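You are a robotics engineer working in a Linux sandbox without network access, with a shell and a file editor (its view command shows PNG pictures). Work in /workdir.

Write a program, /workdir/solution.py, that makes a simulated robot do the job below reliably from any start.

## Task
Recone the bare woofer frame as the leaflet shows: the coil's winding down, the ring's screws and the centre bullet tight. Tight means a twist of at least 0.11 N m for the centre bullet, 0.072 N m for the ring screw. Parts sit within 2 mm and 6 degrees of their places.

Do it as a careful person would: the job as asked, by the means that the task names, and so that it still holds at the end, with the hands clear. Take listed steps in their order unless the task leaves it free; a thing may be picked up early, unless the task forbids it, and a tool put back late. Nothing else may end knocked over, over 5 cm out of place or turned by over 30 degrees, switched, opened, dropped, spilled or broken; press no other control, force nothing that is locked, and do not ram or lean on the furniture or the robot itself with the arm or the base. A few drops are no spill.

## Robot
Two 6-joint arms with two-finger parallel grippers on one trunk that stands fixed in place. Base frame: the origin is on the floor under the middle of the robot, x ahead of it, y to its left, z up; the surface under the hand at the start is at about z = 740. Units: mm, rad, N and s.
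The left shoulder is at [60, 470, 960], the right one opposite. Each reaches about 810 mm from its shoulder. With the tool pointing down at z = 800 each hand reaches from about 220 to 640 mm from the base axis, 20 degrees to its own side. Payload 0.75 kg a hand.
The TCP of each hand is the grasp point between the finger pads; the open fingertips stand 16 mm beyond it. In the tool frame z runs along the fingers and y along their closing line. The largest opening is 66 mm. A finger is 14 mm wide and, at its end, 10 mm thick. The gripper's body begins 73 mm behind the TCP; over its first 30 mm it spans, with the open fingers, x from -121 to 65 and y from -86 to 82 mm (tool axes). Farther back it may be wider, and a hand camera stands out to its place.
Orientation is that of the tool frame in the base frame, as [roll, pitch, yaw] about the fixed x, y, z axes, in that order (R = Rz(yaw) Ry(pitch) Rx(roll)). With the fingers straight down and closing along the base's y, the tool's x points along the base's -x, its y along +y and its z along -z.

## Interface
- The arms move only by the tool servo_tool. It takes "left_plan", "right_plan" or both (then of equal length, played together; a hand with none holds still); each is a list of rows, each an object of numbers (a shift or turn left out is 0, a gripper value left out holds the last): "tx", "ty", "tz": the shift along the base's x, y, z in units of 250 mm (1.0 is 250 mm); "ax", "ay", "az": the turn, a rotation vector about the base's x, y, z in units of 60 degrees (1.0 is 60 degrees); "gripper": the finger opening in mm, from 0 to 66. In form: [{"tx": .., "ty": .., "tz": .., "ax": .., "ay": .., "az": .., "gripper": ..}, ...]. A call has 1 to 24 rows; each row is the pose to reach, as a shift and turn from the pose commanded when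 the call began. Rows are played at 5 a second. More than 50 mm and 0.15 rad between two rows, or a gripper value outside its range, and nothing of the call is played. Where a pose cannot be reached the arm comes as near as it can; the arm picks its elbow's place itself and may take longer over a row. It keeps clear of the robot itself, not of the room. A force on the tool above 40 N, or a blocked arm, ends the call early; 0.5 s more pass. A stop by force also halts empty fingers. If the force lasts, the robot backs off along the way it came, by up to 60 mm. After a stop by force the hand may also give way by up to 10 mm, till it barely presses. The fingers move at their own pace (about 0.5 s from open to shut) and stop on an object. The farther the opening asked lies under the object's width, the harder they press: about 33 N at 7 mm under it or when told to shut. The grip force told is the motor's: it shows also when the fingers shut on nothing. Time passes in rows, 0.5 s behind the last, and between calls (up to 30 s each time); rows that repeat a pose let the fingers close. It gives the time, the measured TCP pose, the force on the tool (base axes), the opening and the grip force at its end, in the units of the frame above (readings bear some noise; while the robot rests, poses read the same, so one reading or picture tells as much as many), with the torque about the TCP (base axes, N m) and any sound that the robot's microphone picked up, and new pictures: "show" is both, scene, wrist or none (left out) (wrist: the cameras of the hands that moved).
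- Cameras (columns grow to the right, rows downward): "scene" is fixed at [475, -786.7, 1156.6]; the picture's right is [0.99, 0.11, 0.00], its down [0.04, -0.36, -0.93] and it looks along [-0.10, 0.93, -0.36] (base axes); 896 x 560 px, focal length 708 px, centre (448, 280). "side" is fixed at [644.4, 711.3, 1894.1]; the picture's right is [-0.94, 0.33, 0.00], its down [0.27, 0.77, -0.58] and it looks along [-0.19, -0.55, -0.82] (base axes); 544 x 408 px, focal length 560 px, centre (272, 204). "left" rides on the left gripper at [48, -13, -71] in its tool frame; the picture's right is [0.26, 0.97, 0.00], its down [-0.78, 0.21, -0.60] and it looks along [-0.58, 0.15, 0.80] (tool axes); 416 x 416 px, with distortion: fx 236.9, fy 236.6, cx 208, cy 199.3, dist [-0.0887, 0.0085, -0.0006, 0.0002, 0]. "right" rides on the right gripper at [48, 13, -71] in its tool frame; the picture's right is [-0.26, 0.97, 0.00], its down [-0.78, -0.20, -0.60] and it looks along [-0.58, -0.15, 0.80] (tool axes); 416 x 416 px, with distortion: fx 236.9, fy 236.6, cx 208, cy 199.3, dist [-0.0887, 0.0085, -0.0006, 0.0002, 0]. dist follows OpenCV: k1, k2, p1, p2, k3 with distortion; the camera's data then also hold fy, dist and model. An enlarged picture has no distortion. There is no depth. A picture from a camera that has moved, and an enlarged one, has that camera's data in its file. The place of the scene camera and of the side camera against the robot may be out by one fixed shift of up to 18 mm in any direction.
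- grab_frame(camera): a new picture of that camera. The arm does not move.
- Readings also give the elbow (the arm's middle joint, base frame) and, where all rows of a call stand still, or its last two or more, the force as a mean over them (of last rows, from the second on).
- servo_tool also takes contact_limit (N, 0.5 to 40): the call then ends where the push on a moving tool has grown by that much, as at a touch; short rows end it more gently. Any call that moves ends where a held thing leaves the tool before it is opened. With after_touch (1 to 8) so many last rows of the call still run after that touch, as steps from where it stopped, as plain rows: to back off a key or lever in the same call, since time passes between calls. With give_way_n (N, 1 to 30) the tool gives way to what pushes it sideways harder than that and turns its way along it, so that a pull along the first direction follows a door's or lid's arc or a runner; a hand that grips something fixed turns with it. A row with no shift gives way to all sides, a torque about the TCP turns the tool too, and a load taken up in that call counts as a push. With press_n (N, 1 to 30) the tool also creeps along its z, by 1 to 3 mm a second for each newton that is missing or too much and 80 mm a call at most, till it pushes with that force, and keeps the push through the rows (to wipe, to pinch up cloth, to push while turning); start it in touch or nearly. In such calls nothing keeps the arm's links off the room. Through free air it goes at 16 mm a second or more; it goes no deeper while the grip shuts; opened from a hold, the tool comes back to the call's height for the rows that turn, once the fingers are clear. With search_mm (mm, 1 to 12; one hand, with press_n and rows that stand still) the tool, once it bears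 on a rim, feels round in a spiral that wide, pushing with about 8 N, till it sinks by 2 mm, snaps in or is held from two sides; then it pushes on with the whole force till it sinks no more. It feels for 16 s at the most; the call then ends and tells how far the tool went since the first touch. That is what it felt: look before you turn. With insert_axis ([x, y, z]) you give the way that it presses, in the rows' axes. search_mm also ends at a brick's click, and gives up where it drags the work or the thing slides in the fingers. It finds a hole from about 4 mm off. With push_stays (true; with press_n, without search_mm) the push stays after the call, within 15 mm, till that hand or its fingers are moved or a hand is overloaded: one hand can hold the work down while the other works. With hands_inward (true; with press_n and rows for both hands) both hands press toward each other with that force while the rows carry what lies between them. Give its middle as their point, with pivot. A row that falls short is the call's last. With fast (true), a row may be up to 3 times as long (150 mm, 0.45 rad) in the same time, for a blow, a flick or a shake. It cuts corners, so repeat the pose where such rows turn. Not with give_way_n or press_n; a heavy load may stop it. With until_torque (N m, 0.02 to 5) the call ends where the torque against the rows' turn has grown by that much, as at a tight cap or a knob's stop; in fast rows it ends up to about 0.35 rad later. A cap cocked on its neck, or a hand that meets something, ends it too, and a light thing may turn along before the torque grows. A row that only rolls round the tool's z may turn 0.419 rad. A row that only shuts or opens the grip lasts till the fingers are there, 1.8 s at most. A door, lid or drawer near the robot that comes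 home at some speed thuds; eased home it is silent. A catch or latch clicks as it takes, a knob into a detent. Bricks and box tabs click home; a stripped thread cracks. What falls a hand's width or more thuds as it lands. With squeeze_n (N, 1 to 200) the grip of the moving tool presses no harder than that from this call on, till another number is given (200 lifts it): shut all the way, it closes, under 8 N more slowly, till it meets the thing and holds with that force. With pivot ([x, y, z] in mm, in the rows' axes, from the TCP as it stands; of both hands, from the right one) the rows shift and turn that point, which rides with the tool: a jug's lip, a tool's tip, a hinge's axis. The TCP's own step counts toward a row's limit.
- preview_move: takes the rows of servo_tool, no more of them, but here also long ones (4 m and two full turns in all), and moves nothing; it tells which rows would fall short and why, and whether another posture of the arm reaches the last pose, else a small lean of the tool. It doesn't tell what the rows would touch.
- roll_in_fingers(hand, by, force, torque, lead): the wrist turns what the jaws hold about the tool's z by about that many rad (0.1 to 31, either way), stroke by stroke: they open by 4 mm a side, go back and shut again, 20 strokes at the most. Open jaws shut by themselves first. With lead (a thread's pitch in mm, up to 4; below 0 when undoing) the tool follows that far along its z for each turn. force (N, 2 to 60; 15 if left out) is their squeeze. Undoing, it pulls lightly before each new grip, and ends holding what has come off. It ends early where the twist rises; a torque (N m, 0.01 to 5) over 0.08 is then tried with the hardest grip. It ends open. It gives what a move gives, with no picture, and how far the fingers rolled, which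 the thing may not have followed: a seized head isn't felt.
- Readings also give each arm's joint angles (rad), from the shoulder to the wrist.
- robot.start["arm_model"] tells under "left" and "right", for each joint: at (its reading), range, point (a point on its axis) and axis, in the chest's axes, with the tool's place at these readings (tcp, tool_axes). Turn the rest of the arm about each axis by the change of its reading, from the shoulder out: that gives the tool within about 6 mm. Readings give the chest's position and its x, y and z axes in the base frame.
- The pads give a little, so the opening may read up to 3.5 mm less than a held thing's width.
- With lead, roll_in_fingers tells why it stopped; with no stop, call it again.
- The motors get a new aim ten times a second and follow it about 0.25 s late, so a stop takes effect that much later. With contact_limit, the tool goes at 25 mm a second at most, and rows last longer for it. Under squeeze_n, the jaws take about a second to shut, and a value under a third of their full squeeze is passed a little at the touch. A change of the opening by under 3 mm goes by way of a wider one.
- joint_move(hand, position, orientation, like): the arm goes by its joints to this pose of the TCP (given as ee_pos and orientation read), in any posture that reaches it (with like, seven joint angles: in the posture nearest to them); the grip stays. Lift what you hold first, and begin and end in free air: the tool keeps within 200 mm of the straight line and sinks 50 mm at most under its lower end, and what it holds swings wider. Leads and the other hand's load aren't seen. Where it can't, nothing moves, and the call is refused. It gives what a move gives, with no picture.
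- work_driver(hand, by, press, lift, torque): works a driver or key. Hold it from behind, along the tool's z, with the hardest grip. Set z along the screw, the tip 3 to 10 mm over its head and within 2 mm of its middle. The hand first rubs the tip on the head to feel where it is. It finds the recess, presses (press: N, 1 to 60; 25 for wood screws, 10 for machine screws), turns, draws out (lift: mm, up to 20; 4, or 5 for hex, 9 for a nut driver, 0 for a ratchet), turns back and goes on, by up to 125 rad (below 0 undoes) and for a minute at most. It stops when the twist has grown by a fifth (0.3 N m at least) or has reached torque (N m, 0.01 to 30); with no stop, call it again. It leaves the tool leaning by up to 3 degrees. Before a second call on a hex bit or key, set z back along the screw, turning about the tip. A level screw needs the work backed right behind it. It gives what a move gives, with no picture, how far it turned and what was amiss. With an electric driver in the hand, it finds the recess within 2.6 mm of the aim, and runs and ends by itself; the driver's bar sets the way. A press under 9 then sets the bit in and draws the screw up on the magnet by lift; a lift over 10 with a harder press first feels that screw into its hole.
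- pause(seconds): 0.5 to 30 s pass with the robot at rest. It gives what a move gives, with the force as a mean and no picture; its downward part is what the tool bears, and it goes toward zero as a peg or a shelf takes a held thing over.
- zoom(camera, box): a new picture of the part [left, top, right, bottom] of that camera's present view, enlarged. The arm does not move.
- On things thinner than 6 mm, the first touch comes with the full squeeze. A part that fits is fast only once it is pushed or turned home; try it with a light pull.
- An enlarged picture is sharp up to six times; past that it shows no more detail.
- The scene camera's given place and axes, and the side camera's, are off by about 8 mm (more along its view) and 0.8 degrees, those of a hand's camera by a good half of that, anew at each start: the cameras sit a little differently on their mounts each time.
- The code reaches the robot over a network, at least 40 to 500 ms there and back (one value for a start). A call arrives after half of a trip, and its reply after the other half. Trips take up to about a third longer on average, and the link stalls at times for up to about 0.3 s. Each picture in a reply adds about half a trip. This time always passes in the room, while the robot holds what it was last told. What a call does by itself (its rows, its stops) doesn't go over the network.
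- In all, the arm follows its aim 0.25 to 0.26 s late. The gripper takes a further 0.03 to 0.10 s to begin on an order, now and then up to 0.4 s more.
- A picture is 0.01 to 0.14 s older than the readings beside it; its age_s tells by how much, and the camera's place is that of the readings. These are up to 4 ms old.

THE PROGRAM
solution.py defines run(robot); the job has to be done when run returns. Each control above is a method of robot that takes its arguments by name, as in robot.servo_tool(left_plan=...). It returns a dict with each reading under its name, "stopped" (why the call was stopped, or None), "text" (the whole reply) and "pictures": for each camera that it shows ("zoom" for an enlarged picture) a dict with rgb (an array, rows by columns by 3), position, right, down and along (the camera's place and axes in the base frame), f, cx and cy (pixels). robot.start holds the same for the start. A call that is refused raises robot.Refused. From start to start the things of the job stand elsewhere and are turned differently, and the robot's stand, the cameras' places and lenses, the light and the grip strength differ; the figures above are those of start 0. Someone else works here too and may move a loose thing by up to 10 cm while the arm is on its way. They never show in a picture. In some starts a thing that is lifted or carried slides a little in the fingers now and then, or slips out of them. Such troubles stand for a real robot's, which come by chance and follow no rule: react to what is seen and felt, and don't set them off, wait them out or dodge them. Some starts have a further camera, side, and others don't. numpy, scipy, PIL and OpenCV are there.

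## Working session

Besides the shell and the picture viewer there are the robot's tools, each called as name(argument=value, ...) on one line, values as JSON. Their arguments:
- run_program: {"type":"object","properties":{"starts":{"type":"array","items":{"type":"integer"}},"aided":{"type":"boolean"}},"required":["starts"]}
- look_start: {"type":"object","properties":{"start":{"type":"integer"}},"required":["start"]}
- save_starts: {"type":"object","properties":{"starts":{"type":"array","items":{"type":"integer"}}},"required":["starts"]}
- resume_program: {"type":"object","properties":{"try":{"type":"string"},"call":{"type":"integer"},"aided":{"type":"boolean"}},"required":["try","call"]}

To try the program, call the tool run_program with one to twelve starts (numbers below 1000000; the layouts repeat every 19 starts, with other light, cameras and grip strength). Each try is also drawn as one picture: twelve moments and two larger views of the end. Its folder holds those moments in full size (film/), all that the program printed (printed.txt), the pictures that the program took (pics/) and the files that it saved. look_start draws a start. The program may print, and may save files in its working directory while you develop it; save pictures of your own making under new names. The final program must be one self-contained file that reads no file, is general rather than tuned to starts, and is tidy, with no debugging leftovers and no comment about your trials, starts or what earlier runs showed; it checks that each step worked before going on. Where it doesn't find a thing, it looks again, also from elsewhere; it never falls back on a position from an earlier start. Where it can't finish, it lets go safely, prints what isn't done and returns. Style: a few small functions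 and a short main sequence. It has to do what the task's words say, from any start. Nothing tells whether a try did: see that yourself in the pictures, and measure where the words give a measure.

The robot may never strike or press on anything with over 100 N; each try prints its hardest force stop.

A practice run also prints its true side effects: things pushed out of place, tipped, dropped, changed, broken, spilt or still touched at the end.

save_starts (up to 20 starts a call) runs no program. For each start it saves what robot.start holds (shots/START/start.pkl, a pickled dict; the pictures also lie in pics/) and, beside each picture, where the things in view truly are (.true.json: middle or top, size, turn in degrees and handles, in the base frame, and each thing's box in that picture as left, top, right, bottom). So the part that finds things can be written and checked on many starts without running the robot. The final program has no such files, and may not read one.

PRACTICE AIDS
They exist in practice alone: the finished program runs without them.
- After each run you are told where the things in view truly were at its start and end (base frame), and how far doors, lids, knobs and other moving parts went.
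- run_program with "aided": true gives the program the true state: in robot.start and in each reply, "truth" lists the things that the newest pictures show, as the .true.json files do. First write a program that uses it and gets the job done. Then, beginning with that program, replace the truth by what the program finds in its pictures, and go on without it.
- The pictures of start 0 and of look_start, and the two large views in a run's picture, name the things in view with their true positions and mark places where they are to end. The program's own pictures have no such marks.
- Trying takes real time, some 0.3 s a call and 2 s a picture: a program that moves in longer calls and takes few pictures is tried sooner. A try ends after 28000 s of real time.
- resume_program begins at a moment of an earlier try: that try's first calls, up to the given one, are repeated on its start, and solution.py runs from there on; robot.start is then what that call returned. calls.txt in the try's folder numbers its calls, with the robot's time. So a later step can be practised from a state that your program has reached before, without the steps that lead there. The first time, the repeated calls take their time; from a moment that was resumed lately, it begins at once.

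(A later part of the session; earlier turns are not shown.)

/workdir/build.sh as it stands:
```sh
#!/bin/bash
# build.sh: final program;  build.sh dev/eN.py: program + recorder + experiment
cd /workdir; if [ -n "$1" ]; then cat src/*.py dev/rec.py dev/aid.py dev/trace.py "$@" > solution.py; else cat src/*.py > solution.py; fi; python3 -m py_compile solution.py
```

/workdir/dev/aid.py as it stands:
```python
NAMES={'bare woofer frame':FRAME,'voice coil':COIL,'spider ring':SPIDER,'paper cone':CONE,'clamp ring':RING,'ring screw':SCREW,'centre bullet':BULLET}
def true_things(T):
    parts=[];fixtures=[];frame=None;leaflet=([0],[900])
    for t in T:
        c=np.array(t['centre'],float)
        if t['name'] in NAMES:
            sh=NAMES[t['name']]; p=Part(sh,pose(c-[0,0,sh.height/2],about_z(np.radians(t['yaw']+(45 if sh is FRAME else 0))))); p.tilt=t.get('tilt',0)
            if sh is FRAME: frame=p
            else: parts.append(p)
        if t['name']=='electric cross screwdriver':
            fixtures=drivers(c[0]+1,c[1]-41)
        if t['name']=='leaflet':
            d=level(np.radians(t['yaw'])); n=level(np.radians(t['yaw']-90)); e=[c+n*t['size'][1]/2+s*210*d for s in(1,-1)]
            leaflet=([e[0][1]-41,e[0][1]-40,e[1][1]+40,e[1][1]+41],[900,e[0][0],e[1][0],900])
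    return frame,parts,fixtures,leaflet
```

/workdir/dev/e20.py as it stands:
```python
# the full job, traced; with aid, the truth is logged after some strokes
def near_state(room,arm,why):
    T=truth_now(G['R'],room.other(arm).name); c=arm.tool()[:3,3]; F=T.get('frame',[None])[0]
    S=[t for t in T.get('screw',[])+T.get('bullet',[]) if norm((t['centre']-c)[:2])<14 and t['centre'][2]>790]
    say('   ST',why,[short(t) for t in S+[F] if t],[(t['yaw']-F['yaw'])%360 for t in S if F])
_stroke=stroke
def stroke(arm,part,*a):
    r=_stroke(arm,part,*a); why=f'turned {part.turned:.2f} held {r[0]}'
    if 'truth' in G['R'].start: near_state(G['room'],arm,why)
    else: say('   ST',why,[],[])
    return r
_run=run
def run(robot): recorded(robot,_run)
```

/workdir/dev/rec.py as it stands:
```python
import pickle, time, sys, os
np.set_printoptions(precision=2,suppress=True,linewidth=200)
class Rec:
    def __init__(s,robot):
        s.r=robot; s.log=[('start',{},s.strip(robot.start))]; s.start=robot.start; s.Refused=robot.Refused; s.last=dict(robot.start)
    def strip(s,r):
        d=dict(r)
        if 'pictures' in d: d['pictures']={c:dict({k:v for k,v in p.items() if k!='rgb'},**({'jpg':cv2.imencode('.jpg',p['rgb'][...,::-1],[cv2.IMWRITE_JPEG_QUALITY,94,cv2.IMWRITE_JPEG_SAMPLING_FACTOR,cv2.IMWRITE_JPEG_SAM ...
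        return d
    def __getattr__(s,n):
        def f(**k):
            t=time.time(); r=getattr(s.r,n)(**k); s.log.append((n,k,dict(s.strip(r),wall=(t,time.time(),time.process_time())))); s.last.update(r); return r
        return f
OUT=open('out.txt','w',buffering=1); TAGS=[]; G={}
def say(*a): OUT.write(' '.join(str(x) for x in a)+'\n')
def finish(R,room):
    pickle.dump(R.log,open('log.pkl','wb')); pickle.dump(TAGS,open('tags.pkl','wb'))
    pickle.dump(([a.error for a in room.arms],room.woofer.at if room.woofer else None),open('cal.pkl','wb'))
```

```bash
cd /workdir; grep -n "^> tighten\|< sighted screw\|< sighted bullet\|fit sighted screw" runs/032_start69/out.txt | cut -c1-200; ls runs/032_start69; cat runs/032_start69/printed.txt | tail -5 | cut -c1-300
```

```text
457:  fit sighted screw [529, 530] [-0.63 -0.12 -0.56] [ 0.3  0.7 -0. ] 0.77 at [384.3 -81.7 812.4] true [383.0, -86.0, 813.0] y-54 t0
458:< sighted screw [384.3 -81.7 812.4] t1
509:  fit sighted screw [573, 574] [ 0.08  0.22 -0.28] [-0.2  0.   0. ] 0.74 at [375.2  14.7 812.7] true [375.0, 11.0, 813.0] y-167 t0
510:< sighted screw [375.2  14.7 812.7] t0
560:  fit sighted screw [615, 616] [ 0.19  0.57 -0.16] [ 0.  -0.4 -0. ] 0.72 at [279.9   5.6 812.8] true [279.0, 3.0, 813.0] y162 t0
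561:< sighted screw [279.9   5.6 812.8] t0
612:  fit sighted screw [660, 661] [-0.19  0.11 -0.25] [-0.5  0.4  0. ] 0.67 at [289.4 -90.3 812.7] true [287.0, -93.0, 813.0] y108 t0
613:< sighted screw [289.4 -90.3 812.7] t1
614:> tighten 662 t 1088.2 w 1639 cpu 84 screw [ -0. -68.  73.] t0
691:  fit sighted screw [746, 747] [-0.64  0.22 -0.19] [ 0.5  0.3 -0. ] 0.78 at [288.4 -89.8 807.8] true [287.0, -93.0, 808.0] y48 t0
692:< sighted screw [288.4 -89.8 807.8] t1
693:> tighten 748 t 1247.2 w 2008 cpu 86 screw [68.  0. 73.] t0
771:  fit sighted screw [841, 842] [-1.04 -0.27 -0.22] [ 0.3  0.7 -0. ] 0.72 at [385.5 -82.7 807.8] true [384.0, -87.0, 808.0] y-64 t0
772:< sighted screw [385.5 -82.7 807.8] t1
773:> tighten 843 t 1417.8 w 2497 cpu 88 screw [-68.   0.  73.] t0
884:  fit sighted screw [968, 969] [-0.61 -0.16  0.01] [0.1 0.4 0. ] 0.82 at [278.4   5.8 808. ] true [278.0, 3.0, 808.0] y110 t0
885:< sighted screw [278.4   5.8 808. ] t0
886:> tighten 970 t 1651.3 w 3143 cpu 91 screw [ 0. 68. 73.] t0
978:  fit sighted screw [1088, 1089] [-0.37 -0.01  0.43] [ 0.6  0.5 -0. ] 0.82 at [379.   11.9 808.4] true [378.0, 8.0, 808.0] y95 t0
979:< sighted screw [379.   11.9 808.4] t1
1036:< sighted bullet [332.6 -38.2 809. ] t1
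1085:< sighted bullet [332.6 -36.2 808.7] t1
1086:> tighten 1196 t 2028.4 w 4023 cpu 104 bullet [ 0.  0. 67.] t0
1150:< sighted bullet [332.5 -36.2 804.7] t0
cal.pkl
calls.txt
film
film.png
log.pkl
out.txt
pics
printed.txt
solution.py
tags.pkl
Trying again: the spider slipped out of the fingers.
Trying again: the ring does not go down to its seat.
```

```bash
cd /workdir; export OMP_NUM_THREADS=1 OPENBLAS_NUM_THREADS=1; python3 dev/mock.py 1 2 4 5 6 7 8 9 > /tmp/a1.txt 2>&1 & python3 dev/mock.py 10 12 13 14 15 16 17 18 > /tmp/a2.txt 2>&1; wait; cat /tmp/a1.txt /tmp/a2.txt
```

```text
Still running in the background as job /tmp/bash_jobs.1000/cd48601de571 (pid 3004).
```

```bash
cd /workdir; cat /tmp/a1.txt /tmp/a2.txt | sed 's/ 0.0+0.0//g; s/3.6 t0 //g'
```

```text
1 coi l t0 | spi l t0 | con l t0 | rin r t0 0.0+0.1 | scr l t0 | scr r t8 | scr l t8 | scr l t24 | [l s429] | [l s495] | [l s506] | [l s563] | bul r t30 0.2+0.0 | [l s497] 
    sim 1528 calls 779 sights 26 span 583 worst (1.41, 'bullet', ['move', 'pick'], array([496., -86., 809.])) cpu 46
2 coi l t0 0.1+0.0 | spi l t0 | con l t0 | rin r t15 0.0+0.2 | scr l t0 | scr l t8 | scr r t16 | scr l t16 0.2+0.0 | [l s412] | [l s475] | [l s491] | [l s545] | bul l t0 | [l s479] 
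    sim 1478 calls 761 sights 26 span 582 worst (0.05, 'bullet', ['insert', 'carry'], array([372., 112., 882.])) cpu 86
4 coi l t0 0.0+0.1 | spi l t8 | con l t8 | rin r t0 | scr r t0 | scr l t0 | scr r t16 | scr r t50 0.5+0.1 | [l s503] | [r s548] | [l s561] | DRAW 44 | [r s568] | bul l t32 | [r s572] 
    sim 1602 calls 822 sights 26 span 585 worst (0.09, 'bullet', ['insert', 'carry'], array([379.,   1., 880.])) cpu 83
5 coi l t0 | spi l t0 | con l t0 | rin r t0 | scr r t0 | scr r t16 | scr r t24 | scr l t24 0.3+0.0 | [l s460] | [l s526] | [l s536] | DRAW 26 | [l s568] | bul l t16 0.1+0.0 | [l s502] 
    sim 1524 calls 795 sights 26 span 583 worst (0.05, 'bullet', ['insert', 'carry'], array([356.,  75., 882.])) cpu 82
6 coi r t8 | spi r t24 0.1+0.0 | con l t8 RELAY | con r t0 | rin r t0 | scr r t0 | scr r t24 | scr r t32 0.3+0.0 | scr r t16 0.4+0.0 | [r s442] | [r s511] | [r s517] | [r s576] | bul r t24 | [r s510] 
    sim 1531 calls 798 sights 26 span 589 worst (0.06, 'bullet', ['insert', 'carry'], array([ 412., -115.,  882.])) cpu 84
7 coi l t16 | spi l t8 0.0+0.1 | con l t16 | rin r t0 | scr l t0 | scr r t0 | scr l t8 | scr l t16 | [r s451] | [r s511] | [l s534] | [l 3.6 t1 s579] | bul r t0 0.1+0.0 | [r s518] 
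    sim 1541 calls 790 sights 26 span 591 worst (0.06, 'bullet', ['insert', 'carry'], array([352., -46., 882.])) cpu 76
8 coi r t24 | spi l t16 0.0+0.1 | con l t24 | rin r t0 | scr r t0 | scr r t0 | scr r t0 0.1+0.0 | scr r t8 | [r s438] | [r s494] | [r s522] | [r s570] | bul r t16 | [r s504] 
    sim 1466 calls 760 sights 26 span 583 worst (0.06, 'bullet', ['insert', 'carry'], array([363., -78., 882.])) cpu 78
9 coi l t8 | spi l t8 | con l t8 | rin r t0 | scr r t0 | scr l t8 | scr l t8 | scr r t16 | [r s486] | [l s516] | [r s543] | [l s571] | bul l t24 | [r s552] 
    sim 1537 calls 795 sights 26 span 584 worst (0.09, 'bullet', ['insert', 'carry'], array([366., -14., 881.])) cpu 83
10 coi l t0 | spi l t0 | con l t0 | rin r t0 | scr l t0 | scr r t0 0.1+0.0 | scr r t8 | scr r t16 | [l s488] | [r s523] | [l s543] | [r 3.6 t1 s579] | bul l t0 | [l s554] 
    sim 1552 calls 798 sights 26 span 591 worst (0.08, 'bullet', ['insert', 'carry'], array([379.,  20., 882.])) cpu 50
12 coi r t32 | spi l t8 | con l t8 | rin r t0 | scr r t0 | scr r t8 0.1+0.0 | scr r t16 0.1+0.0 | scr r t50 0.1+0.1 | [r s444] | [r s508] | [l s523] | [l s562] | bul l t16 | [r s512] 
    sim 1509 calls 778 sights 26 span 583 worst (0.1, 'bullet', ['insert', 'carry'], array([330., -41., 882.])) cpu 91
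13 coi l t8 | spi l t8 | con l t8 | rin r t0 | scr r t0 | scr r t0 0.1+0.0 | scr l t32 | scr r t40 0.4+0.0 | [r s494] | [l s527] | [r s548] | DRAW 20 | [l s568] | bul l t50 0.0+0.1 | [r s565] 
    sim 1579 calls 812 sights 26 span 583 worst (0, '') cpu 85
14 coi l t8 | spi l t8 | con l t8 | rin r t0 | scr r t0 | scr r t0 | scr l t0 | scr l t8 | [r s493] | [l s507] | [r s543] | [l s568] | bul l t16 | [r s558] 
    sim 1528 calls 792 sights 26 span 582 worst (0.19, 'ring', ['move', 'pick'], array([ 352., -153.,  775.])) cpu 78
15 coi l t0 | spi l t0 | con l t0 | rin r t24 | scr l t0 0.1+0.0 | scr r t16 | scr l t24 | scr r t40 0.1+0.0 | [l s390] | [l s447] | [l s474] | [l s522] | bul l t0 | [l s456] 
    sim 1507 calls 760 sights 26 span 582 worst (0.04, 'bullet', ['insert', 'carry'], array([357., 130., 883.])) cpu 77
16 coi l t8 | spi l t8 | con l t8 | rin r t0 | scr l t0 | scr l t0 | scr r t0 | scr r t16 | [l s510] | [r s536] | [l s553] | DRAW 43 | [r s568] | bul l t8 | [r s562] 
    sim 1572 calls 807 sights 26 span 581 worst (0.09, 'bullet', ['insert', 'carry'], array([376., -12., 881.])) cpu 79
17 coi r t32 0.1+0.0 | spi l t16 | con l t16 | rin r t0 | scr r t0 | scr l t0 | scr r t8 | scr r t32 | [r s502] | [l s539] | [r s569] | DRAW 23 | [l s568] | bul r t8 | [r s574] 
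    sim 1568 calls 810 sights 26 span 587 worst (0.09, 'bullet', ['insert', 'carry'], array([388.,  -5., 882.])) cpu 78
18 coi l t8 | spi l t0 | con l t0 | rin r t0 | scr l t0 | scr l t8 | scr l t16 0.1+0.0 | scr r t24 0.1+0.0 | [l s494] | [r s500] | [r s543] | [l s560] | bul l t0 | [l s561] 
    sim 1534 calls 792 sights 26 span 582 worst (0.08, 'bullet', ['insert', 'carry'], array([361.,  -1., 882.])) cpu 83
```

```bash
cd /workdir; ./build.sh dev/e20.py; rm -rf src_033; cp -r src src_033; grep -n "limit" dev/*.py | grep -v "^dev/e[0-9]*\.py\|^dev/q" | cut -c1-160; df -h /workdir | tail -1
```

```text
dev/trace.py:36:    if time.time()-G['t0']>G.get('limit',4500): say('TIME UP'); raise SystemExit
/dev/vda        252G  3.0G   79G   4% /
```

```bash
cd /workdir; sed -i "s/G.get('limit',4500)/G.get('limit',5600)/" dev/trace.py; ./build.sh dev/e20.py
```

```text
(no output)
```

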